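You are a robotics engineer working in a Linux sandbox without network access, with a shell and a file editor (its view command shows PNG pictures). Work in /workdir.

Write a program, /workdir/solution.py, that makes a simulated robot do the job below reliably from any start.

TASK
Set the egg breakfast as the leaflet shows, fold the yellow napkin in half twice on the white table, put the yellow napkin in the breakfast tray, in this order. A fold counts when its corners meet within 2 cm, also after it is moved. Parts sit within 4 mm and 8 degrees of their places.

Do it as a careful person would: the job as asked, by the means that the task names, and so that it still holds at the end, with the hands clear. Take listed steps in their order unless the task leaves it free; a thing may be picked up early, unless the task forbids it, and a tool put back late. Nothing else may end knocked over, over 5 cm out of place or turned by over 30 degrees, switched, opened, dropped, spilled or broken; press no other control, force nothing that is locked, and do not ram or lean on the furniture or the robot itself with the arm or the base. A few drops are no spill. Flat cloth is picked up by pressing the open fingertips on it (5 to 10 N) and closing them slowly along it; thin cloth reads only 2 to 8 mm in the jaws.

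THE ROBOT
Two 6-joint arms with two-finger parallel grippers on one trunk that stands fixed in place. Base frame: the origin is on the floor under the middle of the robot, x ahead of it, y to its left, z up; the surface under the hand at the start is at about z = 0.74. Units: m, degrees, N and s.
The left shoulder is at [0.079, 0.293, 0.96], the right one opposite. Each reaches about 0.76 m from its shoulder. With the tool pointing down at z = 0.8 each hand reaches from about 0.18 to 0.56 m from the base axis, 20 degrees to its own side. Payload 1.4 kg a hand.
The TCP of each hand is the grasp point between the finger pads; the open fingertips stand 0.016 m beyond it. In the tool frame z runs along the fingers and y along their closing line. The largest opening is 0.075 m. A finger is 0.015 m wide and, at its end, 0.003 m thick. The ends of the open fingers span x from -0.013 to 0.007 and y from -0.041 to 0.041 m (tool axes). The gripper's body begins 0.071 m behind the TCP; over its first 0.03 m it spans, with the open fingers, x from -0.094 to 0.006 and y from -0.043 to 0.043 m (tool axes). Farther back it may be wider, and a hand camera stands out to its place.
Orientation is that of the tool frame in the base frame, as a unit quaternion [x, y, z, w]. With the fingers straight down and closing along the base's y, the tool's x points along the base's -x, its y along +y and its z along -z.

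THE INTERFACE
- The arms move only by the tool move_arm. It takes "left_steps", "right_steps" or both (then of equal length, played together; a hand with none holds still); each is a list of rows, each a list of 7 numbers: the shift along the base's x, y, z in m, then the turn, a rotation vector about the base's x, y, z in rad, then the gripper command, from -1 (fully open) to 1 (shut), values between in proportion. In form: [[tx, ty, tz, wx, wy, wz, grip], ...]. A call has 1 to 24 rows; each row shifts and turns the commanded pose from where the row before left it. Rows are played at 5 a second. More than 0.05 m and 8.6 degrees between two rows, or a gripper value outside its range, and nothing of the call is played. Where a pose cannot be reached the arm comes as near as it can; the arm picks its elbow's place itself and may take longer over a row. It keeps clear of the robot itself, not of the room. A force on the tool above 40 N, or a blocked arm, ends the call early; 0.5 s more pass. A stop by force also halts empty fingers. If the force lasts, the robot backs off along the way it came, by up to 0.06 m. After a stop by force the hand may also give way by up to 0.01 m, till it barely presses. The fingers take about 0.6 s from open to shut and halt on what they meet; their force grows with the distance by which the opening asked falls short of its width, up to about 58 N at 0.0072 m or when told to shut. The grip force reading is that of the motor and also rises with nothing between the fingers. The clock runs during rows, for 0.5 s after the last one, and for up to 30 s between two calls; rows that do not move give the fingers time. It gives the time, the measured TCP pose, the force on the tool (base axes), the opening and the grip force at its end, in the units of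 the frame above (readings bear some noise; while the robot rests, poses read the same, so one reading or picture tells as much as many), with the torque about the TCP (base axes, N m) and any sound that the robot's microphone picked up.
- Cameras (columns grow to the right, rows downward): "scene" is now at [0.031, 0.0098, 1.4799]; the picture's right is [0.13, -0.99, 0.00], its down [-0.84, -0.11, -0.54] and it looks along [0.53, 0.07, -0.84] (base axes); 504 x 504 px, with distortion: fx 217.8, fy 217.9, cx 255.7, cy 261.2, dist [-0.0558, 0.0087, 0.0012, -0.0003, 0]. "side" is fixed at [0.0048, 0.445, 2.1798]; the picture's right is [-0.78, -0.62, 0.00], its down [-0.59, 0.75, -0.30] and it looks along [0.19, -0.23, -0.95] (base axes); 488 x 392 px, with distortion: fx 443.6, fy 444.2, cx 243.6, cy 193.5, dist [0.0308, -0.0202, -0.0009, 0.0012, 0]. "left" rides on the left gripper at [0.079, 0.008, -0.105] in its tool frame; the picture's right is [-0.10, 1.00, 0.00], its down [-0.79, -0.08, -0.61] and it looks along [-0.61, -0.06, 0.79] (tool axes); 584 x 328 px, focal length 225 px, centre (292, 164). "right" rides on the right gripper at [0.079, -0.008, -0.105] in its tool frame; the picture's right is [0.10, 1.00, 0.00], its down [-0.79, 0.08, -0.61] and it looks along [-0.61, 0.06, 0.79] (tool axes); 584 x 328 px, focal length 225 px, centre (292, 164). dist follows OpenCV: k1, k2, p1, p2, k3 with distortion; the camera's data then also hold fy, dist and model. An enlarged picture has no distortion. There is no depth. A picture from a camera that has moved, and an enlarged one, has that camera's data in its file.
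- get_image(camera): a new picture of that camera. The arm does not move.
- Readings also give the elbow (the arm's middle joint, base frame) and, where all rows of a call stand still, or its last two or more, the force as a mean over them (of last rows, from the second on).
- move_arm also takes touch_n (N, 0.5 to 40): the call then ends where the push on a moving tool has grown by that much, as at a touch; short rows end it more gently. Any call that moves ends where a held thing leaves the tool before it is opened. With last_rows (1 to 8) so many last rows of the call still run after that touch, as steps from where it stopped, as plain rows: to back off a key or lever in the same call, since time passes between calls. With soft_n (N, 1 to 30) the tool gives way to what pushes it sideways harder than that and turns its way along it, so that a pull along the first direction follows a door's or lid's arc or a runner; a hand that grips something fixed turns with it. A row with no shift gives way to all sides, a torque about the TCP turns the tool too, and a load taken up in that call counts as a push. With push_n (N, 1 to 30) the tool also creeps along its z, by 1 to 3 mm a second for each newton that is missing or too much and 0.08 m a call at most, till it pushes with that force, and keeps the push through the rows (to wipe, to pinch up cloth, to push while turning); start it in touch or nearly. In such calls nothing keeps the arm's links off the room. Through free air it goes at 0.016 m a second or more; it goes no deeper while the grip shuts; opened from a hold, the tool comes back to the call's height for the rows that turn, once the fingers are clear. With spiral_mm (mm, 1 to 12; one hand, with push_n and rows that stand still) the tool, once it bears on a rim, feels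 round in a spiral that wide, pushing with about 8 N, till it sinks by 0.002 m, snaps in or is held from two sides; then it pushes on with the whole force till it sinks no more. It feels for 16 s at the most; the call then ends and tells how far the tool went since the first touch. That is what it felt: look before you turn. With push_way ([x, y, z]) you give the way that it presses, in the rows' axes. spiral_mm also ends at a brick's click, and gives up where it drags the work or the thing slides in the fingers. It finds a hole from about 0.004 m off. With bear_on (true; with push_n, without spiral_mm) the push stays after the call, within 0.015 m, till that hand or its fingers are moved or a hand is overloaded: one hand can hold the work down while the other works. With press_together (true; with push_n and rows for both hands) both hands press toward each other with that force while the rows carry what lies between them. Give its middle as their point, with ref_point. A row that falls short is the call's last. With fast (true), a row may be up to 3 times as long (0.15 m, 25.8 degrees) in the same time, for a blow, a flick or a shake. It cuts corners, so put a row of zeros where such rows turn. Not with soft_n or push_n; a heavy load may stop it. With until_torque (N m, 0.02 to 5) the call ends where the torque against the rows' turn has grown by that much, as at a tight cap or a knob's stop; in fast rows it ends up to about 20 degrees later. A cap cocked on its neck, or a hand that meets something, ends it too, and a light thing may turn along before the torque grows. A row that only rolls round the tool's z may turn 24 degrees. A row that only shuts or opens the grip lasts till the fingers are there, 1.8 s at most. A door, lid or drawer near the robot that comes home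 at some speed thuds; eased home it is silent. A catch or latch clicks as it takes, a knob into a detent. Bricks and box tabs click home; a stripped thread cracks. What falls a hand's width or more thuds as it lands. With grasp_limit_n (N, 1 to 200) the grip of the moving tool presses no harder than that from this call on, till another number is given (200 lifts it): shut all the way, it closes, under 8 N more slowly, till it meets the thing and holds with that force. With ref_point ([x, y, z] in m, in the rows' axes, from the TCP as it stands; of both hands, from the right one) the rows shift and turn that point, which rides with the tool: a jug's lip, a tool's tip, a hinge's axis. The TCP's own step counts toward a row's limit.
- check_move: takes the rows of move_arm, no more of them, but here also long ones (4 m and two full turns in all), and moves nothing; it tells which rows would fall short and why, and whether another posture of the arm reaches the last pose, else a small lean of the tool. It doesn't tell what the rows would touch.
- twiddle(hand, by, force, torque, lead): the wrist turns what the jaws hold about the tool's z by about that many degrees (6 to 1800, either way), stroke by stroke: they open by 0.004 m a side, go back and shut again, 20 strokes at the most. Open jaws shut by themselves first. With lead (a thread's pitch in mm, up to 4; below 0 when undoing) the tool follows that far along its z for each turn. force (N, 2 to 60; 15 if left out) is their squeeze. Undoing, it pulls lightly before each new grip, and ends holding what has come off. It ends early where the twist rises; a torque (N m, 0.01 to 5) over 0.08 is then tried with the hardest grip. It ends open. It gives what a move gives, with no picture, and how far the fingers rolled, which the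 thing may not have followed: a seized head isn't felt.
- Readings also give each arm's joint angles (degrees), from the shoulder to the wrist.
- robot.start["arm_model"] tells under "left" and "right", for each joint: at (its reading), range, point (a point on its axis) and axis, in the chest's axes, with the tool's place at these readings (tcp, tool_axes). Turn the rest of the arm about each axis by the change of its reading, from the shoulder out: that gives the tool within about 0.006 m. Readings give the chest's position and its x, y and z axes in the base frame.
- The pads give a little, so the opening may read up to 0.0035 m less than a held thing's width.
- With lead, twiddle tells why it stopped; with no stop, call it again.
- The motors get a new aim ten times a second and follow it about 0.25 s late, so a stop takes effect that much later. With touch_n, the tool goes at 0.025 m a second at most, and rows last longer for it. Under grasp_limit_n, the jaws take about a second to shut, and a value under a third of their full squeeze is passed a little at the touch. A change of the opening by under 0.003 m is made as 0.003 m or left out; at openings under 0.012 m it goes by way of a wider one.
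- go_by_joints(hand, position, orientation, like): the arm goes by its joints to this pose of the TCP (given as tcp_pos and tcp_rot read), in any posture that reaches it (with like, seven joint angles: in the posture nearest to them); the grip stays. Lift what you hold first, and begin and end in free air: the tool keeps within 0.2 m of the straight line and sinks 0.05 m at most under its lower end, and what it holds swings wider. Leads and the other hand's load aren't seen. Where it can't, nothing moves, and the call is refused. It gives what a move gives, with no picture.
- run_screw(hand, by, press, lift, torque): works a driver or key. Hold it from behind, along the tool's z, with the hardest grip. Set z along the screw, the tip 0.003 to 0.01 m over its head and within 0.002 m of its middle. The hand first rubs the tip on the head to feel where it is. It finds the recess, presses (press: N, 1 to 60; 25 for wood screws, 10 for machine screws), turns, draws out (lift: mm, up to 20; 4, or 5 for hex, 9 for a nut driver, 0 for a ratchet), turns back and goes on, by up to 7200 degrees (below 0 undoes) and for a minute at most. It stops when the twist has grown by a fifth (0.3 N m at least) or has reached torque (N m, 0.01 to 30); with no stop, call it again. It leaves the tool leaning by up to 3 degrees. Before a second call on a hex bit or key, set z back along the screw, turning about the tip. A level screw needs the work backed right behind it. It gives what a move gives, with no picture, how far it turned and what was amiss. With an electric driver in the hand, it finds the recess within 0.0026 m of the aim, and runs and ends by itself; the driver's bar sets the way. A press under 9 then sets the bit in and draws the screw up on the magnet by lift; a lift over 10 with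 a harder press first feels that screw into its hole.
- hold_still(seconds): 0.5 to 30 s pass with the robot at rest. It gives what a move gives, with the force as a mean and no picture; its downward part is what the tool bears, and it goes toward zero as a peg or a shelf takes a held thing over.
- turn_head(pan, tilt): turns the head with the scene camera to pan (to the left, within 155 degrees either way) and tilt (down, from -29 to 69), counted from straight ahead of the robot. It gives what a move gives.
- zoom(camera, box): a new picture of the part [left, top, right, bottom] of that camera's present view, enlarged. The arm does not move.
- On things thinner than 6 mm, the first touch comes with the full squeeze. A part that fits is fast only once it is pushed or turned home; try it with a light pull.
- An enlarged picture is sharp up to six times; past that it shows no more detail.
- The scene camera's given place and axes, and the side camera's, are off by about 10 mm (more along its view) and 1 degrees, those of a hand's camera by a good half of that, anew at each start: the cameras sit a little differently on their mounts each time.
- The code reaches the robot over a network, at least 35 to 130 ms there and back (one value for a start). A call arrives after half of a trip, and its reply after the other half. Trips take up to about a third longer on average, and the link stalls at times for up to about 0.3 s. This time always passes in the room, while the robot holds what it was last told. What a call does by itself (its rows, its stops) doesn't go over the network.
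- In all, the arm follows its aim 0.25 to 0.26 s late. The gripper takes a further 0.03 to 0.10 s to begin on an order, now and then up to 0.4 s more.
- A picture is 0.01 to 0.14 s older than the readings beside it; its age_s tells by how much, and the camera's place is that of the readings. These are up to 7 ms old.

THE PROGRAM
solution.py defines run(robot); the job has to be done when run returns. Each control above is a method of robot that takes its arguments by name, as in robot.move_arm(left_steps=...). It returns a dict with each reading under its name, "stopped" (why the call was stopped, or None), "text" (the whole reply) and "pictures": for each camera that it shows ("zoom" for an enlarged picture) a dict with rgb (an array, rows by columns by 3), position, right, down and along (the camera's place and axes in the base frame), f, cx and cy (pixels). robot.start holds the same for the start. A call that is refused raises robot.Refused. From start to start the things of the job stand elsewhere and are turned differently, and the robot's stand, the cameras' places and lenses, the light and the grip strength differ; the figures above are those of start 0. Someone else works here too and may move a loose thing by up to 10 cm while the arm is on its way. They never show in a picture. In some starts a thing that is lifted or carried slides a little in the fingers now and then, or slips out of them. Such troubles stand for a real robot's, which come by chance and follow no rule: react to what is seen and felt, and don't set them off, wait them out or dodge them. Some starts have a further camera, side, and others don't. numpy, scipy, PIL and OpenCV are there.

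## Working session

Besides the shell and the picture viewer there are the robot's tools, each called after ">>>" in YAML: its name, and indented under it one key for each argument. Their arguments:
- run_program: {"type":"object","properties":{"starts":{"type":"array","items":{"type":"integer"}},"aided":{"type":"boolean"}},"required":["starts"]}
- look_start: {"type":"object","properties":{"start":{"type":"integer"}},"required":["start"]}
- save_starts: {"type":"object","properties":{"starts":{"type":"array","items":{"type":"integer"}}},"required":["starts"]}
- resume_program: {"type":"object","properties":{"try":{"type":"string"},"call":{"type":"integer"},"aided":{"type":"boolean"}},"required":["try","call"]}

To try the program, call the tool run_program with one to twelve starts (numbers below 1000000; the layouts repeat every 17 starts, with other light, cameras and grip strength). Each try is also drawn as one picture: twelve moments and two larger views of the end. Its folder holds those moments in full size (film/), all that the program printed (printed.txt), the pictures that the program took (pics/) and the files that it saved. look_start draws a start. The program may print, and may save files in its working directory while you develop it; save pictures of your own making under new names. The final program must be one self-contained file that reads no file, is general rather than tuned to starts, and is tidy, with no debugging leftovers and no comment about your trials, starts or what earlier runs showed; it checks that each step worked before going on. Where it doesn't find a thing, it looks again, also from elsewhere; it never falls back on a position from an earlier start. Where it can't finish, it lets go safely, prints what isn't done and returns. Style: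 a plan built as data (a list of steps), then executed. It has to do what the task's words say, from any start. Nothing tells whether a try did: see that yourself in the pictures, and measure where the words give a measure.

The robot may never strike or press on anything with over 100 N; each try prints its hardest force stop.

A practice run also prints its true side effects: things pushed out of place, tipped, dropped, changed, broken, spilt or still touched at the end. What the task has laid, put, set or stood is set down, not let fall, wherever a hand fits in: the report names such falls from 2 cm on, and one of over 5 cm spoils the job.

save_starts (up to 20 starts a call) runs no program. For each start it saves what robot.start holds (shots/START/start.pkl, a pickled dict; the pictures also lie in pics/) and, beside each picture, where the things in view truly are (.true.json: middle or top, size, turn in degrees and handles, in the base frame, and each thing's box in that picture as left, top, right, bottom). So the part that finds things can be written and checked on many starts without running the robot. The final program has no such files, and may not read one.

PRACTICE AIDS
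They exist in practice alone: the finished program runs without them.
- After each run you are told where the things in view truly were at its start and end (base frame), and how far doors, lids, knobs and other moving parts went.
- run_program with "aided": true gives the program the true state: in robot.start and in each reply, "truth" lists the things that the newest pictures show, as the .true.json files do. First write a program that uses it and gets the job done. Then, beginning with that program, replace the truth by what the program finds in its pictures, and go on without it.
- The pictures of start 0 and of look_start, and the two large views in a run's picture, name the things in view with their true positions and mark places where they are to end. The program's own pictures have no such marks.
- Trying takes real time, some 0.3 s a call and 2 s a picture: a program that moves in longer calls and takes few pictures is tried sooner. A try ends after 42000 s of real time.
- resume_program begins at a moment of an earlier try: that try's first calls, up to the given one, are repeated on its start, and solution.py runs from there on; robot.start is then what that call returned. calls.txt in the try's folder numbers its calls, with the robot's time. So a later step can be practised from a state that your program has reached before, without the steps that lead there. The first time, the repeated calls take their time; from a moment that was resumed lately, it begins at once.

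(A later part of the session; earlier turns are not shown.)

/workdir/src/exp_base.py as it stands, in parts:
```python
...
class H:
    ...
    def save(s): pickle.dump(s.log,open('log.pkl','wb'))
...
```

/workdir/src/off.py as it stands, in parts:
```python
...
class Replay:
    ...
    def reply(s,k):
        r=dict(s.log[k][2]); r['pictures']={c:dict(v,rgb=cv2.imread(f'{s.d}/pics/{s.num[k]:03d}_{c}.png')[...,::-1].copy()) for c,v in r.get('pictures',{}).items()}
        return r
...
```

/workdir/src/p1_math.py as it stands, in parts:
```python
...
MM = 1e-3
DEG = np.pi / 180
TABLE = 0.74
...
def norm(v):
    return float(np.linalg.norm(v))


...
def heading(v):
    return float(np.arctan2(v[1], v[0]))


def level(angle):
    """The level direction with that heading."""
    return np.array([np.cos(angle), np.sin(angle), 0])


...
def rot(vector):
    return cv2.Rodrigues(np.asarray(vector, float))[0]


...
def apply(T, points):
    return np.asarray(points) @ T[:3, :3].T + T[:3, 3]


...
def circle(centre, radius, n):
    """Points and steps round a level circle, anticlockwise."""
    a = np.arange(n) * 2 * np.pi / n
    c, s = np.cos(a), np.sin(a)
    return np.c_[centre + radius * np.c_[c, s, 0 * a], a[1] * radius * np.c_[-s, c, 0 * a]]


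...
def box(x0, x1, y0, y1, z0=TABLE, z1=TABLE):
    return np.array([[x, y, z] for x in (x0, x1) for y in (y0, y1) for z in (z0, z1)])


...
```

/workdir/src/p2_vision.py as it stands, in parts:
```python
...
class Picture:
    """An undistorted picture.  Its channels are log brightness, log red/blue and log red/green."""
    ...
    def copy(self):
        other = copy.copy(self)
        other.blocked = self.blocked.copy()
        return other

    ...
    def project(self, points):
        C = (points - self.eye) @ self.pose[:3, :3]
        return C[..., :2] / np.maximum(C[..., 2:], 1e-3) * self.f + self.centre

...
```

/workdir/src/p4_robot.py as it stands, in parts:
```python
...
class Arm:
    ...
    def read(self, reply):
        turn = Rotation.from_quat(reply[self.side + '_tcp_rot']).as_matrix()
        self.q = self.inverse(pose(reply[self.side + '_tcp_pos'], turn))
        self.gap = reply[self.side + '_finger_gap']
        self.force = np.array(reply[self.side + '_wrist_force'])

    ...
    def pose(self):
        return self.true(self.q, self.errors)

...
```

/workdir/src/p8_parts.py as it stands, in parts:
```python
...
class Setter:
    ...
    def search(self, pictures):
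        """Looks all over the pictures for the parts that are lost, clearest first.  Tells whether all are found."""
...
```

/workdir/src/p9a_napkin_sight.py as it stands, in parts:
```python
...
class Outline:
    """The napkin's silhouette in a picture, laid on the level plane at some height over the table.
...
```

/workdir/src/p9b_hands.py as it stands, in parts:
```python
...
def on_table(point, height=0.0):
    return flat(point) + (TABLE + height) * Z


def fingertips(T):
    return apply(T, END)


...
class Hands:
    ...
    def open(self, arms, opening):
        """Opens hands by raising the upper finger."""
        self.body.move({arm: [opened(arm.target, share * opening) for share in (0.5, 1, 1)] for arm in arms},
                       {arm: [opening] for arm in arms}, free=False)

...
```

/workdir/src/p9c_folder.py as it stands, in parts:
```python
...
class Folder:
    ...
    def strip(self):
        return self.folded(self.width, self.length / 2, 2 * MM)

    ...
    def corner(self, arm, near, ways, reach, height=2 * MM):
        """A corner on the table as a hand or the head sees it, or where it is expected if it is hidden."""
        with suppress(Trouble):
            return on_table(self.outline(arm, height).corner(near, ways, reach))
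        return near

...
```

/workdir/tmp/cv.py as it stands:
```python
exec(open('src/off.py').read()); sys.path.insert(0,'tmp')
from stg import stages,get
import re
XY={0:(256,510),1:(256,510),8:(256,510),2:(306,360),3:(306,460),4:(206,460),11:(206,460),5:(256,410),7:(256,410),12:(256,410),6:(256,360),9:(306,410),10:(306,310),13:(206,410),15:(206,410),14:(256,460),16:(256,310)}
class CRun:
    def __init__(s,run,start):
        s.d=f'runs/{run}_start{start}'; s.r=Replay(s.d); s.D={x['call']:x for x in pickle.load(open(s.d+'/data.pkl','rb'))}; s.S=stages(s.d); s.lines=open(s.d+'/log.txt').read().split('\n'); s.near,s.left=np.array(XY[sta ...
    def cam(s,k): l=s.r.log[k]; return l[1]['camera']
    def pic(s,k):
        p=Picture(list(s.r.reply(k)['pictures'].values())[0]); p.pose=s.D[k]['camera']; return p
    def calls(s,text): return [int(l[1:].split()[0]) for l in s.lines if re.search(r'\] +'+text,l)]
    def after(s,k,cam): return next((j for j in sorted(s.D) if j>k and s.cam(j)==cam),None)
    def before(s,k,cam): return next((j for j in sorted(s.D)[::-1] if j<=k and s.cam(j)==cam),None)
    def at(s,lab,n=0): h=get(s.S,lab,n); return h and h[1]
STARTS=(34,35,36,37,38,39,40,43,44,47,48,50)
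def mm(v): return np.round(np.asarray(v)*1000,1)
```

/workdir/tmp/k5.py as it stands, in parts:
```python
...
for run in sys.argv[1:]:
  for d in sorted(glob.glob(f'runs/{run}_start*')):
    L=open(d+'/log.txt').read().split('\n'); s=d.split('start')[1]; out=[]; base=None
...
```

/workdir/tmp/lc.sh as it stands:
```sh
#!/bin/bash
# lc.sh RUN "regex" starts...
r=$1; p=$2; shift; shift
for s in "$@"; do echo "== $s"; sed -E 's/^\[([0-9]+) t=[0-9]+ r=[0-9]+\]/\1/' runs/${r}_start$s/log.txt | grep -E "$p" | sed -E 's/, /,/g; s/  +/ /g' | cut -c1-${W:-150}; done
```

View /workdir/tmp/m.png

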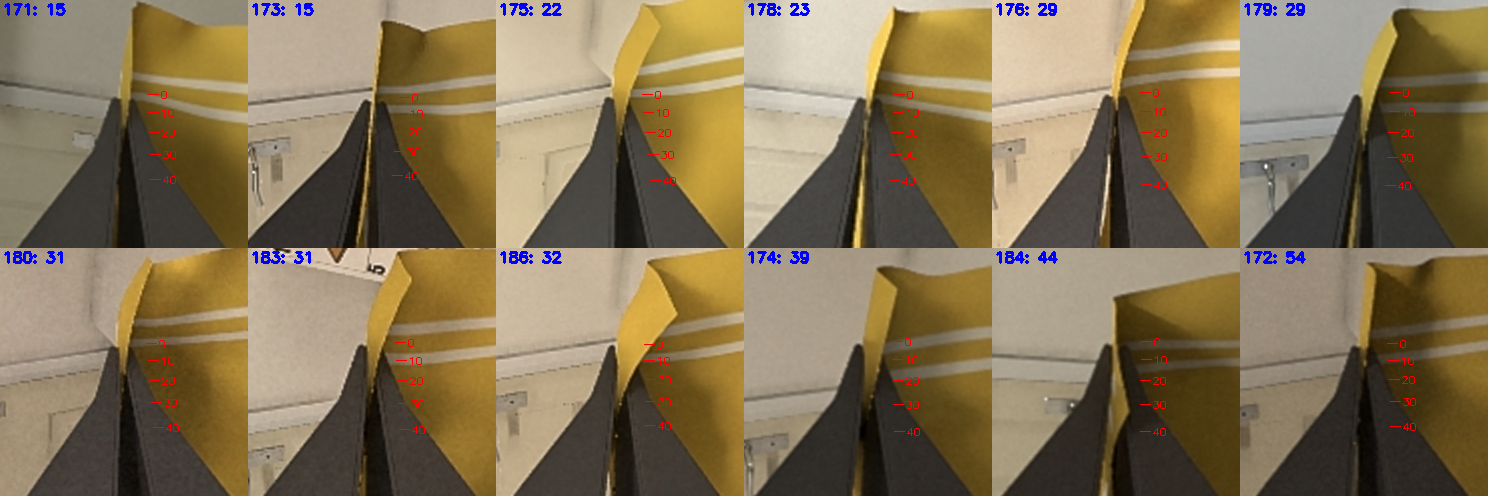

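```bash
cd /workdir && python3 - <<'E'
import re,json,glob,numpy as np
for d in sorted(glob.glob('runs/031_start*')):
    L=open(d+'/log.txt').read().split('\n'); i=next(k for k,l in enumerate(L) if 'raise hem' in l); j=next(k for k,l in enumerate(L) if 'both' in l)
    o=[]
    for l in L[i:j+1]:
        m=re.search(r'\] +([a-z 0-9]+) (\[\[.*?\]\])',l)
        if m: 
            K=json.loads(m.group(2)); r=re.findall(r'[LR]\[.*?\]',l); o.append(f'{m.group(1)} K3{K[3]} '+(' '.join(r) if 'both' in l else ''))
        else: o.append(l.split(']',1)[1].strip()[:70])
    print(d[-3:],' | '.join(o).replace(', ',','))
E
```

```text
171 raise hem 0 K3[307,187,3]  | corner  moved [-5,1] err [8,-1] | straddle 37 [32,-22,-14] | both K3[328,187,9] L[467,295,278] R[330,224,28]
172 raise hem 0 K3[304,48,3]  | corner  moved [-4,6] err [4,-2] | straddle 37 [32,-15,-11] | both K3[318,53,4] L[462,152,283] R[326,83,23]
173 raise hem 0 K3[308,136,3]  | corner  moved [-2,-11] err [3,-3] | straddle 37 [28,-21,-11] | both K3[328,137,7] L[464,256,284] R[328,169,24]
174 raise hem 0 K3[313,134,9]  | corner  moved [4,-10] err [11,3] | straddle 37 [37,-12,-19] | both K3[317,138,8] L[467,258,285] R[339,172,23]
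175 raise hem 0 K3[316,83,4]  | corner  moved [-3,-6] err [5,-1] | straddle 37 [35,-19,-16] | both K3[326,83,4] L[474,199,281] R[339,118,24]
176 raise hem 0 K3[318,35,4]  | corner  moved [-1,-5] err [4,-2] | straddle 37 [40,-13,-12] | both K3[326,38,3] L[473,149,282] R[340,70,29]
178 raise hem 0 K3[311,184,3]  | corner  moved [-2,-4] err [5,1] | straddle 37 [37,-11,-16] | both K3[318,187,3] L[466,300,278] R[332,221,24]
179 raise hem 0 K3[308,93,4]  | corner  moved [-9,3] err [5,0] | straddle 37 [35,-18,-17] | both K3[321,92,6] L[470,201,281] R[330,131,24]
180 raise hem 0 K3[310,-12,4]  | corner  moved [-3,-2] err [5,-1] | straddle 37 [32,-20,-13] | both K3[328,-13,4] L[466,104,282] R[330,22,23]
183 raise hem 0 K3[304,91,9]  | corner  moved [-17,5] err [8,-2] | straddle 37 [37,-14,-15] | both K3[317,90,6] L[478,195,282] R[331,126,23]
184 raise hem 0 K3[296,172,34]  | corner  moved [21,16] err [32,27] | straddle 37 [15,-4,-28] | both K3[320,211,30] L[455,297,281] R[340,235,26]
186 raise hem 0 K3[324,-20,5]  | corner  moved [-4,-8] err [7,0] | straddle 37 [40,-19,-20] | both K3[333,-20,4] L[487,101,288] R[351,19,25]
```

```bash
cd /workdir && grep -n "straddle" -B2 -A8 src/x_spy.py | head -50; python3 tmp/ov.py 031 0.07 2.5 4 "171,173,180,172,174,186,178,176:raise hem 0:3"
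```

```text
56-    after(F,'jutting',lambda who,r,n,*a:robot.say('jutting',I(r[0]),'over',I(r[1]-c.left),'moved',I((r-n)[:2]),'true',I(corners(robot)-[0,c.left,TABLE])))
57-    after(F,'grip',lambda who,r,P,*a:(robot.say('grip',r,'hold',I(P-fingertips(L.pose)),flush()),shots('gripped',[L])))
58:    after(F,'straddle',lambda who,r,*a:(robot.say('straddle',I(r),I((corners(robot)[3]-fingertips(R.pose))@R.pose[:3,:3]),flush()),shots('both',[R])))
59-    after(F,'find_edges',lambda who,r:robot.say('edges',I(c.near-robot.truth['white table'][0]['top'][0]+.35),I(c.left-robot.truth['white table'][0]['top'][1]-.708),flush()))
60-    for n in ('present','take','bring','free','turn_packet'): after(F,n,lambda *a:None)
61-    see=Drape.see0=getattr(Drape,'see0',Drape.see_inset)
62-    def see_inset(s,arm): see(s,arm); robot.say('insets',I(list(s.insets.values())),'tail',I(s.tails[L]),'skew',round(s.skew))
63-    Drape.see_inset=see_inset
64-    hem=Drape.hem0=getattr(Drape,'hem0',Drape.see_hem)
65-    def see_hem(s): hem(s); robot.say('hem err',*map(near,s.corners.values()))
66-    Drape.see_hem=see_hemTraceback (most recent call last):
  File "/workdir/tmp/ov.py", line 3, in <module>
    run,half,scale,cols=sys.argv[1],int(sys.argv[2]),float(sys.argv[3]),int(sys.argv[4]); ims=[]; R={}
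                                    ~~~^^^^^^^^^^^^^
ValueError: invalid literal for int() with base 10: '0.07'
```

```bash
cd /workdir && cat tmp/ov.py; python3 tmp/ov.py 031 60 2.0 6 "171,173,180,172,174,186:raise hem 0:3" "171,173,180,172,174,186:both:3"
```

```text
# python3 tmp/ov.py RUN half scale cols start:label[+L|+R|<L]:corner ...   crop round a true corner, with true corners drawn
exec(open('tmp/cv.py').read())
run,half,scale,cols=sys.argv[1],int(sys.argv[2]),float(sys.argv[3]),int(sys.argv[4]); ims=[]; R={}
for spec in sys.argv[5:]:
  ss,labs,i=spec.split(':')
  for s in ss.split(','):
   for lab in labs.split(','):
    r=R.setdefault(s,None) or CRun(run,int(s)); R[s]=r
    m=re.match(r'([^+<]+)(?:([+<])([LRS]))?$',lab); name,way,hand=m.groups(); hit=r.calls(re.escape(name)+r' \[\[') or r.calls(re.escape(name))
    im=np.zeros((int(2*half*scale),)*2+(3,),np.uint8)
    if hit:
        k=hit[0]
        if hand: k=(r.after if way=='+' else r.before)(k,dict(L='left',R='right',S='scene')[hand])
        if k in r.D:
            p=r.pic(k); K=r.D[k]['K']; px=p.project(K); c=px[[int(j) for j in i]].mean(0)
            M=np.array([[scale,0,(half-c[0])*scale],[0,scale,(half-c[1])*scale]]); im=cv2.warpAffine(p.rgb[...,::-1].copy(),M,im.shape[:2],flags=cv2.INTER_CUBIC)
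            for j,q in enumerate(px):
                q=tuple(int(v) for v in M@np.r_[q,1]); cv2.circle(im,q,3,[(0,0,255),(255,0,0),(0,160,0),(255,0,255)][j],1); cv2.putText(im,str(j),(q[0]+4,q[1]-3),0,.4,[(0,0,255),(255,0,0),(0,160,0),(255,0,255)][j],1)
    cv2.putText(im,f'{s} {lab}',(2,12),0,.45,(0,0,255),1); ims.append(im)
while len(ims)%cols: ims.append(0*ims[0])
cv2.imwrite('tmp/m.png',np.vstack([np.hstack(ims[i:i+cols]) for i in range(0,len(ims),cols)]))
```

View /workdir/tmp/m.png

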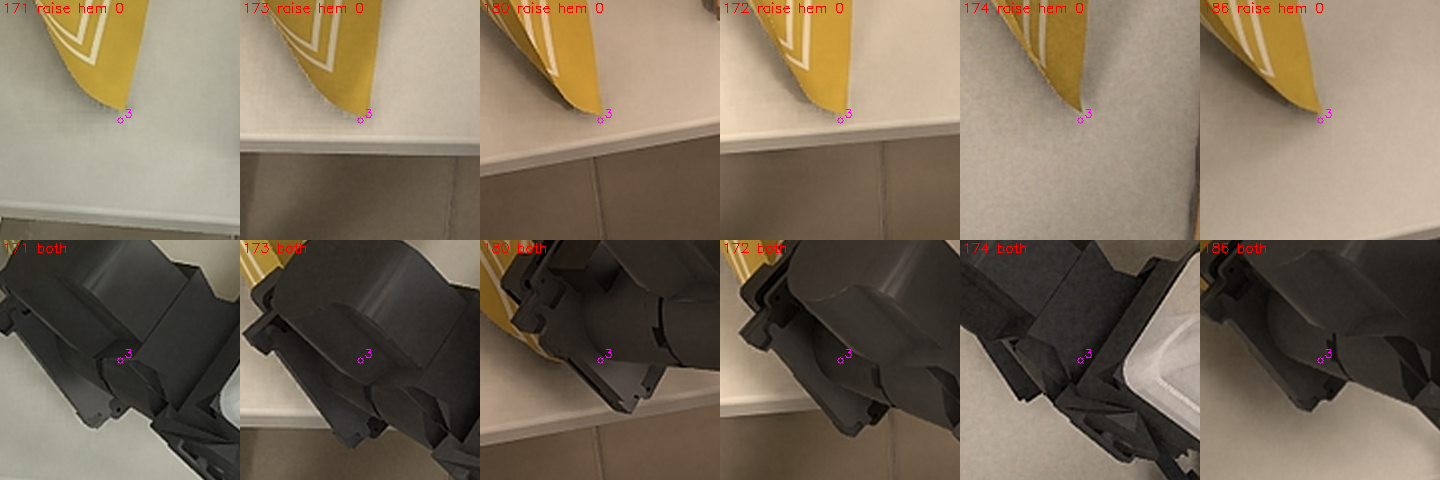

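```bash
cd /workdir && cat > tmp/t_bite.py <<'E'
exec(open('tmp/cv.py').read())
import json,glob
rows=[]
for run in sys.argv[1:]:
  for d in sorted(glob.glob(f'runs/{run}_start*')):
    s=int(d.split('start')[1]); r=CRun(run,s)
    try:
        k0=r.calls(r'raise hem 0')[0]; kb=r.calls(r'both \[\[')[0]
    except IndexError: continue
    k=r.before(kb,'scene'); p=r.pic(k); D=r.D[k]
    white=Picture(r.r.reply(next(j for j in sorted(r.D) if r.cam(j)=='scene'))['pictures']['zoom']); white.pose=p.pose
    try: o=Outline(p,p.white(),2*MM); K=D['K']; c=on_table(o.corner(K[3]+[.005,0,0],(level(-140*DEG),),.06))
    except Exception as e: print(s,e); continue
    off=o.points-c; dist=np.linalg.norm(off[:,:2],axis=1); ang=np.arctan2(off[:,1],off[:,0])/DEG
    view=heading(c-p.eye)/DEG
    f=[ang[np.abs(dist-q)<1.5*MM].max() for q in (.02,.03,.045,.06)]
    j=next(j for j in sorted(r.D) if j>kb); T=r.D[j]['arms'][1]; Kb=r.D[j]['K']; rel=(Kb[3]-fingertips(T))@T[:3,:3]*1e3; aim=(c-fingertips(T))@T[:3,:3]*1e3
    print(run,s,'view %.0f'%view,'ang',np.round(f),'K3z %.0f'%((K[3,2]-TABLE)*1e3),'rel',rel.round(),'aim',aim.round(),'d',(rel-aim).round())
    rows.append([*f,view,*(rel-aim)])
np.save('tmp/bite.npy',rows)
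E
timeout 550 python3 tmp/t_bite.py 031 030 029
```

```text
171 the napkin's hem is not to be seen
172 the napkin's hem is not to be seen
173 the napkin's hem is not to be seen
174 the napkin's hem is not to be seen
175 the napkin's hem is not to be seen
176 the napkin's hem is not to be seen
178 the napkin's hem is not to be seen
179 the napkin's hem is not to be seen
031 180 view 11 ang [43. 40. 37. 36.] K3z 4 rel [ 32. -20. -13.] aim [  2. -13.  34.] d [ 30.  -7. -47.]
183 the napkin's hem is not to be seen
184 the napkin's hem is not to be seen
186 the napkin's hem is not to be seen
154 the napkin's hem is not to be seen
156 the napkin's hem is not to be seen
157 the napkin's hem is not to be seen
158 the napkin's hem is not to be seen
159 the napkin's hem is not to be seen
160 the napkin's hem is not to be seen
161 the napkin's hem is not to be seen
162 the napkin's hem is not to be seen
163 the napkin's hem is not to be seen
166 the napkin's hem is not to be seen
167 the napkin's hem is not to be seen
169 the napkin's hem is not to be seen
136 the napkin's hem is not to be seen
137 the napkin's hem is not to be seen
138 the napkin's hem is not to be seen
139 the napkin's hem is not to be seen
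141 the napkin's hem is not to be seen
142 the napkin's hem is not to be seen
145 the napkin's hem is not to be seen
029 149 view 15 ang [33. 31. 32. 41.] K3z 0 rel [ 34. -34. -10.] aim [ 11. -65.  21.] d [ 23.  31. -31.]
150 the napkin's hem is not to be seen
152 the napkin's hem is not to be seen
```

```bash
cd /workdir && sed -i "s/k=r.before(kb,'scene'); p=/k=r.before(max(j for j in r.calls('corner ') if j<kb),'scene'); p=/; /^    white=/d" tmp/t_bite.py && timeout 550 python3 tmp/t_bite.py 031 030 029
```

```text
031 171 view 33 ang [74. 67. 59. 54.] K3z 3 rel [ 32. -22. -14.] aim [ 45. -13. -15.] d [-13.  -9.   1.]
031 172 view 12 ang [61. 52. 44. 40.] K3z 3 rel [ 32. -15. -11.] aim [ 42. -13. -18.] d [-10.  -2.   7.]
031 173 view 27 ang [72. 65. 56. 47.] K3z 3 rel [ 28. -21. -11.] aim [ 42. -12. -18.] d [-14. -10.   7.]
031 174 view 25 ang [50. 47. 44. 43.] K3z 9 rel [ 37. -12. -19.] aim [ 40. -17. -10.] d [-3.  5. -9.]
031 175 view 17 ang [66. 59. 49. 41.] K3z 5 rel [ 35. -19. -16.] aim [ 41. -16. -17.] d [-6. -2.  2.]
031 176 view 10 ang [61. 52. 40. 42.] K3z 4 rel [ 40. -13. -12.] aim [ 46. -14. -15.] d [-6.  1.  3.]
031 178 view 32 ang [73. 64. 56. 47.] K3z 3 rel [ 37. -11. -16.] aim [ 42. -11. -16.] d [-4.  0.  1.]
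031 179 view 23 ang [62. 54. 46. 35.] K3z 4 rel [ 35. -18. -17.] aim [ 43. -11. -17.] d [-8. -6.  0.]
031 180 view 2 ang [63. 50. 43. 40.] K3z 4 rel [ 32. -20. -13.] aim [ 40. -10. -16.] d [ -8. -10.   3.]
031 183 view 18 ang [58. 53. 46. 39.] K3z 8 rel [ 37. -14. -15.] aim [ 43. -11. -14.] d [-7. -3. -2.]
031 184 view 33 ang [41. 38. 39. 39.] K3z 34 rel [ 15.  -4. -28.] aim [ 41. -16. -13.] d [-26.  12. -15.]
031 186 view 0 ang [58. 53. 47. 42.] K3z 5 rel [ 40. -19. -20.] aim [ 44. -18. -18.] d [-4. -0. -2.]
030 154 view 31 ang [66. 57. 50. 40.] K3z 4 rel [ 33. -18. -21.] aim [ 41. -11. -26.] d [-8. -7.  4.]
030 156 view 26 ang [56. 52. 43. 38.] K3z 10 rel [ 34. -22. -25.] aim [ 45. -15. -24.] d [-11.  -7.  -1.]
030 157 view 25 ang [47. 45. 43. 42.] K3z 18 rel [ 37. -15. -41.] aim [ 37. -16. -18.] d [ -1.   2. -23.]
030 158 view 17 ang [69. 60. 52. 45.] K3z 3 rel [ 35. -17. -22.] aim [ 39. -17. -24.] d [-4.  0.  2.]
030 159 view 12 ang [55. 48. 38. 33.] K3z 5 rel [ 38. -17. -24.] aim [ 43. -17. -24.] d [-5.  1.  0.]
030 160 view 18 ang [61. 52. 43. 41.] K3z 4 rel [ 34. -17. -24.] aim [ 39. -16. -24.] d [-5. -1.  0.]
030 161 view 31 ang [57. 54. 44. 38.] K3z 10 rel [ 33. -17. -29.] aim [ 42. -10. -26.] d [-8. -7. -3.]
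030 162 view 21 ang [45. 39. 37. 37.] K3z 14 rel [ 35.  -7. -42.] aim [ 40. -12. -25.] d [ -5.   5. -16.]
030 163 view 1 ang [66. 57. 47. 41.] K3z 2 rel [ 38. -11. -24.] aim [ 41. -11. -26.] d [-3. -0.  1.]
030 166 view 20 ang [57. 53. 48. 45.] K3z 12 rel [ 26. -17. -25.] aim [ 39. -15. -25.] d [-13.  -2.  -0.]
030 167 view 28 ang [52. 49. 45. 42.] K3z 19 rel [ 35. -11. -41.] aim [ 43. -17. -24.] d [ -8.   5. -18.]
030 169 view -1 ang [62. 55. 44. 41.] K3z 4 rel [ 38. -13. -24.] aim [ 42. -18. -26.] d [-4.  5.  2.]
029 136 view 33 ang [73. 66. 56. 48.] K3z 3 rel [ 37. -11. -23.] aim [ 40. -15. -23.] d [-2.  3. -0.]
029 137 view 34 ang [75. 69. 60. 53.] K3z 2 rel [ 34. -20. -20.] aim [ 41. -12. -25.] d [-7. -8.  6.]
029 138 view 10 ang [70. 61. 51. 38.] K3z 3 rel [ 38. -14. -21.] aim [ 42. -17. -25.] d [-4.  4.  4.]
029 139 view 24 ang [84. 81. 70. 59.] K3z 0 rel [ 36. -31. -19.] aim [ 40. -14. -25.] d [ -4. -18.   6.]
029 141 view 17 ang [81. 73. 58. 51.] K3z 0 rel [ 38. -12. -24.] aim [ 43. -15. -26.] d [-5.  2.  2.]
029 142 view 7 ang [75. 65. 54. 50.] K3z 2 rel [ 38. -10. -21.] aim [ 42. -17. -26.] d [-4.  7.  5.]
029 145 view 19 ang [75. 71. 61. 53.] K3z 0 rel [ 41. -29. -18.] aim [ 46. -19. -25.] d [ -5. -10.   7.]
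029 149 view 19 ang [80. 76. 70. 62.] K3z 0 rel [ 34. -34. -10.] aim [ 45. -20. -24.] d [-11. -14.  14.]
029 150 view 28 ang [67. 59. 52. 46.] K3z 4 rel [ 34. -16. -23.] aim [ 41. -12. -25.] d [-7. -3.  2.]
029 152 view 2 ang [65. 56. 46. 42.] K3z 3 rel [ 38. -15. -24.] aim [ 40. -19. -25.] d [-2.  3.  1.]
```

```bash
cd /workdir && python3 - <<'E'
import re,json,glob,numpy as np
for d in sorted(glob.glob('runs/031_start*')):
    L=open(d+'/log.txt').read().split('\n'); o=[]
    g=lambda lab:next(np.array(json.loads(re.search(r'\[\[.*?\]\]',l).group(0))) for l in L if re.search(r'\] +'+lab+r' \[\[',l))
    Ks=[g(x) for x in ('fold 0','fold 1','fold 2','fold 3','FOLD 1')]
    s=[l.split(']',1)[1].strip().replace('sight ','').replace('moved ','').replace('err ','e') for l in L if re.search('hem err|sight',l)][:5]
    print(d[-3:],'K1',[int(K[1][0]) for K in Ks],'2-1',[int(K[2][0]-K[1][0]) for K in Ks[1:]],'K0',[int(K[0][0]) for K in Ks],' | '.join(s[:3]))
E
```

```text
171 K1 [375, 395, 395, 395, 395] 2-1 [18, 20, 13, -1] K0 [423, 417, 417, 417, 412] hem e[7, -3] [-9, 2] | left  [11, -6] e[-2, -5] | right  [3, 1] e[2, 7]
172 K1 [371, 364, 364, 363, 363] 2-1 [38, 19, 16, 9] K0 [391, 407, 407, 407, 402] hem e[2, -5] [-13, -4] | left  [-10, 2] e[-1, -3] | right  [20, 10] e[-9, 4]
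173 K1 [369, 386, 386, 387, 388] 2-1 [11, 19, 13, -2] K0 [403, 401, 401, 401, 396] hem e[-2, -3] [1, -3] | left  [18, -2] e[-1, -4] | right  [0, 7] e[2, 8]
174 K1 [384, 403, 404, 404, 405] 2-1 [17, 16, 8, -3] K0 [408, 407, 407, 404, 398] hem e[8, -4] [4, -2] | left  [9, 3] e[-2, -3] | right  [-2, 5] e[2, 3]
175 K1 [384, 388, 388, 389, 390] 2-1 [30, 18, 13, 2] K0 [372, 376, 376, 378, 376] hem e[3, -6] [2, -4] | left  [-1, -1] e[-2, -3] | right  [2, 5] e[0, 4]
176 K1 [376, 373, 373, 374, 375] 2-1 [33, 21, 14, 6] K0 [383, 390, 390, 391, 385] hem e[1, -6] [1, -3] | left  [-5, 1] e[-1, -3] | right  [7, 3] e[0, 2]
178 K1 [376, 389, 389, 390, 390] 2-1 [18, 22, 12, -3] K0 [415, 413, 414, 418, 417] hem e[4, -3] [0, 5] | left  [11, -7] e[1, -4] | right  [-3, -5] e[-2, 2]
179 K1 [376, 376, 376, 376, 375] 2-1 [28, 19, 12, 1] K0 [370, 370, 370, 371, 373] hem e[2, -1] [1, -1] | left  [-1, -1] e[0, -2] | right  [2, 5] e[3, 4]
180 K1 [378, 384, 384, 387, 388] 2-1 [22, 19, 9, -1] K0 [385, 389, 389, 391, 386] hem e[1, -1] [1, -2] | left  [6, -3] e[0, -1] | right  [-3, 1] e[-5, 3]
183 K1 [393, 413, 413, 414, 408] 2-1 [11, 19, 13, 1] K0 [400, 399, 398, 397, 392] hem e[2, -4] [2, -2] | left  [15, -6] e[-2, -6] | right  [-4, -2] e[-2, 1]
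184 K1 [376, 381, 381, 384, 384] 2-1 [28, 19, 15, 13] K0 [454, 494, 494, 494, 492] hem e[4, 9] [0, 7] | left  [-5, -11] e[-5, 19] | right HIDDEN [0, 0] e[-40, 20]
186 K1 [379, 381, 381, 381, 378] 2-1 [23, 16, 14, 3] K0 [382, 380, 380, 381, 375] hem e[0, -4] [3, -1] | left  [2, -4] e[0, -1] | right  [-8, 4] e[-3, 5]
```

```bash
cd /workdir && for s in 171 172 173 174 175 176 178 179 180 183 184 186; do echo -n "$s "; grep -E "calib|edges|felt" runs/031_start$s/log.txt | head -4 | sed 's/^\[[^]]*\] *//' | tr -d ' ' | tr '\n' ' ' | cut -c1-200; echo; done; W=170 tmp/lc.sh 031 "survey|stroke|jutting|grip|TROUB|!!" 184 | head -24
```

```text
171 calib3 calib3 felt[0.1.0.][0.1-4.7-0.5] edges-1-3 

172 calib3 calib3 felt[0.0.1.][0.20.2.2] felt[0.1.0.][-0.-6.8-0.2] 

173 calib3 calib3 felt[0.1.0.][0.1-6.5-0.5] edges-8-1 

174 calib3 calib3 felt[0.1.0.][0.1-5.-0.3] edges8-1 

175 calib3 calib3 felt[0.1.0.][0.1-6.8-0.2] edges1-1 

176 calib3 calib3 felt[0.1.0.][0.-6.8-0.1] edges-5-2 

178 calib3 calib3 felt[0.1.0.][0.1-4.2-0.4] edges-4-1 

179 calib3 calib3 felt[0.1.0.][0.-6.8-0.2] edges01 

180 calib3 calib3 felt[0.1.0.][-0.1-5.0.1] edges20 

183 calib3 calib3 felt[0.1.0.][0.1-6.8-0.2] edges5-3 

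184 calib3 calib1 felt[0.1.0.][0.5-6.7-0.3] edges320 

186 calib3 calib3 felt[0.1.0.][-0.-2.50.] edges11 

== 184
21 survey [349,355] 0 [[-2,8],[0,6],[5,8],[4,8]] seen [[650,73,0],[651,426,0],[290,423,0],[290,74,0]] 
22 survey [349,355] 0 [[-2,8],[0,6],[5,7],[4,8]] seen [[650,73,0],[651,426,0],[290,423,0],[290,74,0]] 
28 survey [349,356] 0 [[0,9],[0,7],[5,8],[4,9]] seen [[650,73,0],[651,426,0],[290,423,0],[290,74,0]] 
35 stroke [537,296] [41,57] did [30,56] 
38 survey [356,355] 1 [[-2,8],[1,7],[4,8],[3,9]] seen [[678,119,0],[672,477,0],[313,470,0],[318,114,0]] 
43 stroke [562,266] [18,-1] did [4,1] 
46 survey [355,357] 1 [[-1,9],[2,7],[4,9],[3,9]] seen [[681,121,0],[673,479,0],[313,469,0],[321,114,0]] 
52 stroke [539,266] [17,-3] did [8,-1] 
55 survey [355,357] 1 [[0,10],[1,7],[4,8],[4,9]] seen [[684,120,0],[675,480,0],[315,468,0],[324,113,0]] 
60 stroke [381,426] [0,36] did [1,37] 
63 TROUBLE jutting the napkin's hem is not to be seen
63 TROUBLE present the napkin's hem is not to be seen
65 survey [342,358] -2 [[0,9],[-1,4],[-3,-9],[3,8]] seen [[660,131,0],[682,488,-3],[323,501,-26],[301,153,0]] 
70 stroke [527,219] [25,-10] did [16,-6] 
73 survey [350,357] -1 [[-1,9],[0,4],[1,0],[4,9]] seen [[673,134,0],[683,491,-4],[323,499,-12],[313,143,0]] 
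79 stroke [383,446] [0,15] did [1,16] 
82 TROUBLE jutting the napkin's hem is not to be seen
82 TROUBLE present the napkin's hem is not to be seen
84 survey [333,357] -1 [[0,9],[0,0],[1,-13],[4,9]] seen [[663,139,0],[685,494,-10],[327,502,-35],[304,161,0]] 
90 stroke [501,204] [17,-13] did [11,-9] 
93 survey [337,355] 0 [[0,9],[-1,1],[3,-10],[4,9]] seen [[672,139,0],[684,495,-9],[325,496,-29],[312,151,0]] 
99 stroke [508,198] [13,-12] did [7,-7] 
102 survey [342,357] 0 [[0,9],[-1,3],[-1,-7],[5,9]] seen [[674,138,0],[684,494,-7],[325,496,-24],[314,147,0]] 
```

```bash
cd /workdir && sed -n 1,12p runs/031_start184/log.txt | cut -c1-160; sed -n 1,55p src/x_spy.py | cut -c1-260; sed -n 67,120p src/x_spy.py | cut -c1-260
```

```text
[0 t=0 r=0] variant depth 11
[11 t=22 r=53] calib 3
[19 t=42 r=96] calib 1
[21 t=48 r=110] survey [349, 355] 0 [[-2, 8], [0, 6], [5, 8], [4, 8]]    seen [[650, 73, 0], [651, 426, 0], [290, 423, 0], [290, 74, 0]] 
[22 t=48 r=111] survey [349, 355] 0 [[-2, 8], [0, 6], [5, 7], [4, 8]]    seen [[650, 73, 0], [651, 426, 0], [290, 423, 0], [290, 74, 0]] 
[25 t=57 r=133] felt [0. 1. 0.] [ 0.5 -6.7 -0.3]
[26 t=59 r=138] edges 3 20 
[28 t=63 r=147] survey [349, 356] 0 [[0, 9], [0, 7], [5, 8], [4, 9]]    seen [[650, 73, 0], [651, 426, 0], [290, 423, 0], [290, 74, 0]] 
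[33 t=76 r=196] felt [0. 0. 1.] [ 0.2 -0.1  2.4]
[35 t=81 r=230] stroke [537, 296] [41, 57] did [30, 56] 
[36 t=81 r=231]     bring 0 [[678, 119, 0], [672, 477, 0], [313, 470, 0], [318, 114, 0]]  L[566, 352, 51]g0.0
[38 t=85 r=242] survey [356, 355] 1 [[-2, 8], [1, 7], [4, 8], [3, 9]]    seen [[678, 119, 0], [672, 477, 0], [313, 470, 0], [318, 114, 0]] 
import sys, itertools
VIEWS=[(0,10,0,.42),(35,10,-15,.38),(-30,25,10,.34)]
def corners(robot): return np.array(robot.truth['yellow napkin'][0]['own_corners'])
def I(v): return np.round(np.asarray(v)*1000).astype(int).tolist()
def offs(K):
    if max(norm(K[0]-K[i]) for i in (1,2,3))<.15: return f'{I(K[1:]-K[0])} max {max(I([norm(a-b) for a,b in itertools.combinations(K,2)]))}'
    return ' '.join(f'{i}-{j}:{I(K[i]-K[j])}' for i,j in ((3,0),(2,1)) if norm(K[i]-K[j])<.12)
def virtual(c):
    for (x,r),sh in zip(TRAY.RINGS,(CUP,SALT,PEPPER,CUP)):
        T=c.belief.tray@pose([x,TRAY.RING_Y,TRAY.FLOOR]); c.things.append(Thing(sh,T))
        if sh is CUP: c.things.append(Thing(BROWN_EGG,shifted(T,.019*Z)))
def watch(robot,c,F,hands=True):
    L,R=arms=c.body.arms; H=F.hands; robot.cloth=[]; look=c.belief.look; count={}
    if getattr(robot.__dict__.get('data'),'append',None) is None: robot.data=[]
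    def keep(*k):
        p=look(*k)
        robot.data.append(dict(call=len(robot.log)-1,camera=p.pose,arms=[a.pose for a in arms],gaps=[a.gap for a in arms],K=corners(robot),x=c.belief.x.copy(),left=c.left)); return p
    c.belief.look=keep
    def state(): return ' '.join(f'{a.side[0].upper()}{I(fingertips(a.pose)-TABLE*Z)}g{mm(a.gap)}' for a in arms if abs(a.pose[1,3])<.62 and a.pose[0,3]>.24)
    def shots(label,eyes=()):
        y=c.belief.tray[1,3]; c.belief.look(None,box(.2,.7,y+.08,y+.6) if 'tray' not in label or label[-1] in '01' else box(.25,.7,y-.2,y+.25)); K=corners(robot)
        robot.say('   ',label,I(K-TABLE*Z),offs(K),state())
        for a in eyes: c.belief.look(a)
    def caller(depth=2):
        f=sys._getframe(depth)
        while f.f_code.co_name in ('draw','h','drag','haul','<lambda>'): f=f.f_back
        n=f.f_code.co_name.replace('_',' '); count[n]=count.get(n,-1)+1; return f'{n} {count[n]}'
    def after(obj,name,fn):
        f=getattr(obj,name)
        def h(*a,**k):
            who=caller()  if name in ('glide','stroke') else None
            try: r=f(*a,**k)
            except Trouble as e: robot.say('TROUBLE',name,e); raise
            fn(who,r,*a,**k); return r
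        setattr(obj,name,h)
    post=H.posture; whys=[]
    def posture(arm,point,wish,*a,**k):
        T=post(arm,point,wish,*a,**k); J=H.crowding(arm,T,**{n:v for n,v in k.items() if n in ('opening','others','room')})
        whys.append(f"{arm.side[0]}{(rotvec(wish.T@T[:3,:3])/DEG).round().astype(int).tolist()}".replace(' ','')+(f'J{J:.0f}' if J>1.5 else '')); return T
    H.posture=posture
    def flush():
        odd=[w for w in whys if 'J' in w]; del whys[:]; return ' '.join(odd)
    def glided(who,r,keys,*a,**k):
        odd=flush()
        if odd: robot.say('      keys',odd)
        shots(who,list(keys[0]) if hands and k.get('rest') else ())
    after(H,'glide',glided)
    def stroked(who,r,arm,keys,*a): robot.say('stroke',I(fingertips(keys[0])[:2]),I((fingertips(keys[-1])-fingertips(keys[0]))[:2]),'did',I(r[:2]),flush()); shots(who)
    after(H,'stroke',stroked)
    feel=c.belief.feel
    def felt(arm,spot,n,o): p=fingertips(arm.pose); feel(arm,spot,n,o); robot.say('felt',n,mm(fingertips(arm.pose)-p))
    c.belief.feel=felt
    def near(P): K=corners(robot); return I((P-K[np.linalg.norm(K-P,axis=1).argmin()])[:2])
    after(F,'survey',lambda who,r,*a:robot.say('survey',I(np.linalg.norm(sides(r[1]),axis=1)),round(heading(sides(r[1])[1])/DEG),[near(P) for P in r[1]],'   seen',I(corners(robot)-TABLE*Z),offs(corners(robot))))
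    after(F,'corner',lambda who,r,arm,n,*a:robot.say('sight '+arm.side if arm else 'corner','HIDDEN' if r is n else '','moved',I((r-n)[:2]),'err',near(r)))
    mv=c.body.move
    def move(paths,*a,**k):
        r=mv(paths,*a,**k)
        for arm,p in paths.items():
            e=arm.pose[:3,3]-p[-1][:3,3]
            if norm(e)>12*MM and 'pushes' not in k and sys._getframe(1).f_code.co_name not in ('travel','stroke'): robot.say('  off',sys._getframe(1).f_code.co_name,arm.side,I(e))
        return r
    c.body.move=move; return shots
def start_cloth(robot):
    c=Cell(robot); F=Folder(c); L,R=c.body.arms; c.park(L,R); c.find_tray(); shots=watch(robot,c,F)
    for a in (R,L): robot.say('calib',c.calibrate(a,VIEWS)); c.park(a)
    return c,F,shots
def cloth(robot,c,F,shots):
    F.free(); virtual(c); F.find_edges(); F.fold_once(); c.park(*c.body.arms); shots('FOLD 1'); F.fold_again(); c.park(*c.body.arms); shots('FOLD 2'); F.put_in_tray()
    try: F.check_tray()
    finally: shots('IN tray'); robot.say('bed',I(apply(inv(c.belief.tray),corners(robot))-TRAY.BED))
```

```bash
cd /workdir && cat > tmp/t_cal.py <<'E'
exec(open('tmp/cv.py').read())
r=CRun('031',184); ks=[k for k in sorted(r.D) if r.cam(k)=='left'][:3]; ims=[]
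for k in ks:
    p=r.pic(k); im=p.rgb[...,::-1].copy(); x=r.D[k]['x']; T=pose([x[6],x[7],TABLE],rot(x[8]*Z))
    for q in p.project(apply(T,box(-.117,.117,-.172,.172,.022,.022))): cv2.circle(im,(int(q[0]),int(q[1])),3,(0,0,255),1)
    ims.append(im)
cv2.imwrite('tmp/m.png',np.hstack(ims)); print(ks)
E
python3 tmp/t_cal.py; grep -c "calib [012]" runs/02[5-9]_start*/log.txt runs/03*_start*/log.txt | grep -v ":0"
```

```text
[15, 17, 19]
runs/028_start133/log.txt:1
runs/031_start184/log.txt:1
```

View /workdir/tmp/m.png

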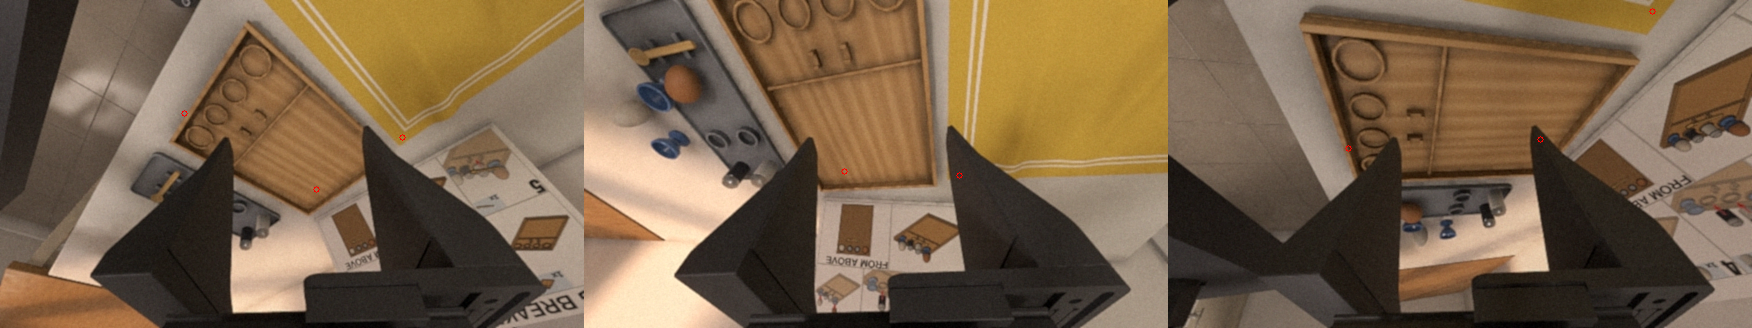

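```bash
cd /workdir && cat src/off.py | head -60; grep -n "^def seek" -A32 src/p2_vision.py
```

```text
# offline helpers
import glob, json, pickle, sys, time
exec(''.join(open(f).read() for f in sorted(glob.glob('/workdir/src/p[0-9]*.py'))))
np.set_printoptions(precision=2,suppress=True,linewidth=220,legacy='1.25')
def loadd(f):
    d=json.load(open(f.replace('.png','.json'))); d['rgb']=cv2.imread(f)[...,::-1].copy(); return d
def load(f): return Picture(loadd(f))
def draw(p,P,col=(255,0,255),k=1,im=None):
    im=cv2.resize(p.rgb,None,fx=k,fy=k,interpolation=cv2.INTER_CUBIC) if im is None else im
    P=P[p.depth(P)>0.01]
    for u in (p.project(P)+.5)*k-.5:
        if 0<=u[0]<im.shape[1]-2 and 0<=u[1]<im.shape[0]-2: x,y=int(u[0]+.5),int(u[1]+.5); im[y:y+2,x:x+2]=col
    return im
def overlay(p,shape,T,col=(255,0,255),k=1,im=None):
    return draw(p,apply(T,np.vstack([e for e,_ in shape.edges(apply(inv(T),p.eye),p.f)])[:,:3]),col,k,im)
def grid(ims,cols,f='tmp/m.png',scale=1):
    h=max(i.shape[0] for i in ims); w=max(i.shape[1] for i in ims); rows=-(-len(ims)//cols)
    M=np.zeros((rows*h,cols*w,3),np.uint8)
    for k,i in enumerate(ims): M[k//cols*h:k//cols*h+i.shape[0],k%cols*w:k%cols*w+i.shape[1]]=i
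    cv2.imwrite(f,cv2.resize(M,None,fx=scale,fy=scale,interpolation=cv2.INTER_AREA)[...,::-1])
class Replay:
    """Plays back a run's replies."""
    class Refused(Exception): pass
    class End(BaseException): pass
    def __init__(s,d,strict=False):
        s.d=d; s.log=pickle.load(open(d+'/log.pkl','rb')); s.k=0; s.strict=strict
        files=sorted(glob.glob(d+'/pics/*.png')); nums=sorted({int(f.split('/')[-1].split('_')[0]) for f in files})
        ks=[k for k,l in enumerate(s.log) if l[2].get('pictures')]
        s.num=dict(zip(ks,nums)) if len(ks)==len(nums) else dict(zip(ks[::-1],nums[::-1])); s.start=s.reply(0)
    def reply(s,k):
        r=dict(s.log[k][2]); r['pictures']={c:dict(v,rgb=cv2.imread(f'{s.d}/pics/{s.num[k]:03d}_{c}.png')[...,::-1].copy()) for c,v in r.get('pictures',{}).items()}
        return r
    def __getattr__(s,name):
        def call(**k):
            s.k+=1
            if s.k>=len(s.log) or s.log[s.k][0]!=name: raise Replay.End(f'replay ends at {s.k}: {name}')
            return s.reply(s.k)
        return call
def mkpic(o):
    c=o['cam']; p=Picture(dict(rgb=o['rgb'],position=c[:3,3],right=c[:3,0],down=c[:3,1],along=c[:3,2],f=o['f'],cx=o['c'][0]+.5,cy=o['c'][1]+.5)); p.blocked=o['blocked']; return p
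def dots(p,shape,T,k,col=(0,255,255),im=None):
    im=cv2.resize(p.rgb,None,fx=k,fy=k,interpolation=cv2.INTER_CUBIC) if im is None else im
    P=apply(T,np.vstack([e for e,_ in shape.edges(apply(inv(T),p.eye),p.f)])[:,:3]); u=p.project(P); u=u[p.shows(u)&(p.depth(P)>.01)]
    for x,y in ((u+.5)*k-.5+.5).astype(int): im[y,x]=col
    return im
def measure(p,T,edges,det,width=1.5):
    """measured offsets along normals, for shape fitting"""
    P=apply(T,edges[:,:3]); u=p.project(P); seen=p.shows(u)&(p.depth(P)>.02)
    E=Edges(p,T,edges,det,int(2.5*width+2))
    if not E.count: return None
    off=np.zeros(E.count)
    for _ in range(4):
        w=E.strength*np.exp(-.5*((E.offsets-off[:,None])/width)**2); tot=w.sum(1); off=w@E.offsets/(tot+1e-12)
    return seen,E.pixels+off[:,None]*E.normal,E.normal,E.share*tot/(tot+1)/(1+(off/width)**2)
def shapefit(views,model,th,sd,widths=(3,2,1.5,1.2,1.2),psd=(.02,.05)):
    """views: list of [pictures, T]; model(th,eye,ref)->list of (edges,detector) with a fixed count for given ref"""
    th=np.array(th,float); th0=th.copy(); sd=np.array(sd,float); n=len(th)
    for width in widths:
        N=np.diag(1/sd**2); g=(th0-th)/sd**2; keep=[]; ss=sw=0
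        for v in views:
248:def seek(picture, shape, T, doubt, pivot, reach, ways=(X, Y), turns=np.zeros((1, 3))):
249-    """Fits a shape from the best of some poses round T: turned about the pivot, and shifted by up to the reach."""
250-    grain = max(reach / 8, 1.5 / picture.scale(pivot))
251-    steps = np.arange(-int(reach / grain), int(reach / grain) + 1)[:, None] * grain
252-    shifts, starts, scores = lattice(*(steps * way for way in ways)), [], []
253-    for turn in turns:
254-        motions = np.c_[shifts, np.tile(turn, (len(shifts), 1))]
255-        strain = (motions @ np.linalg.inv(doubt) * motions).sum(1)
256-        scores.append(match(picture, shape, nudge(np.r_[0, 0, 0, turn], pivot) @ T, shifts, grain) - strain / 300)
257-        starts.append(motions)
258-    return Fit(shape, [picture], T, doubt, 2 * grain, pivot, np.vstack(starts)[np.argmax(scores)])
259-
260-
261-def likelier(fitted, usual, unusual):
262-    """The fit for the usual case, unless it is poor and the fit for the unusual one is clearly better."""
263-    fit = fitted(usual)
264-    if fit.support > 0.78:
265-        return fit
266-    other = fitted(unusual)
267-    return other if other.support > fit.support + 0.1 else fit
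```

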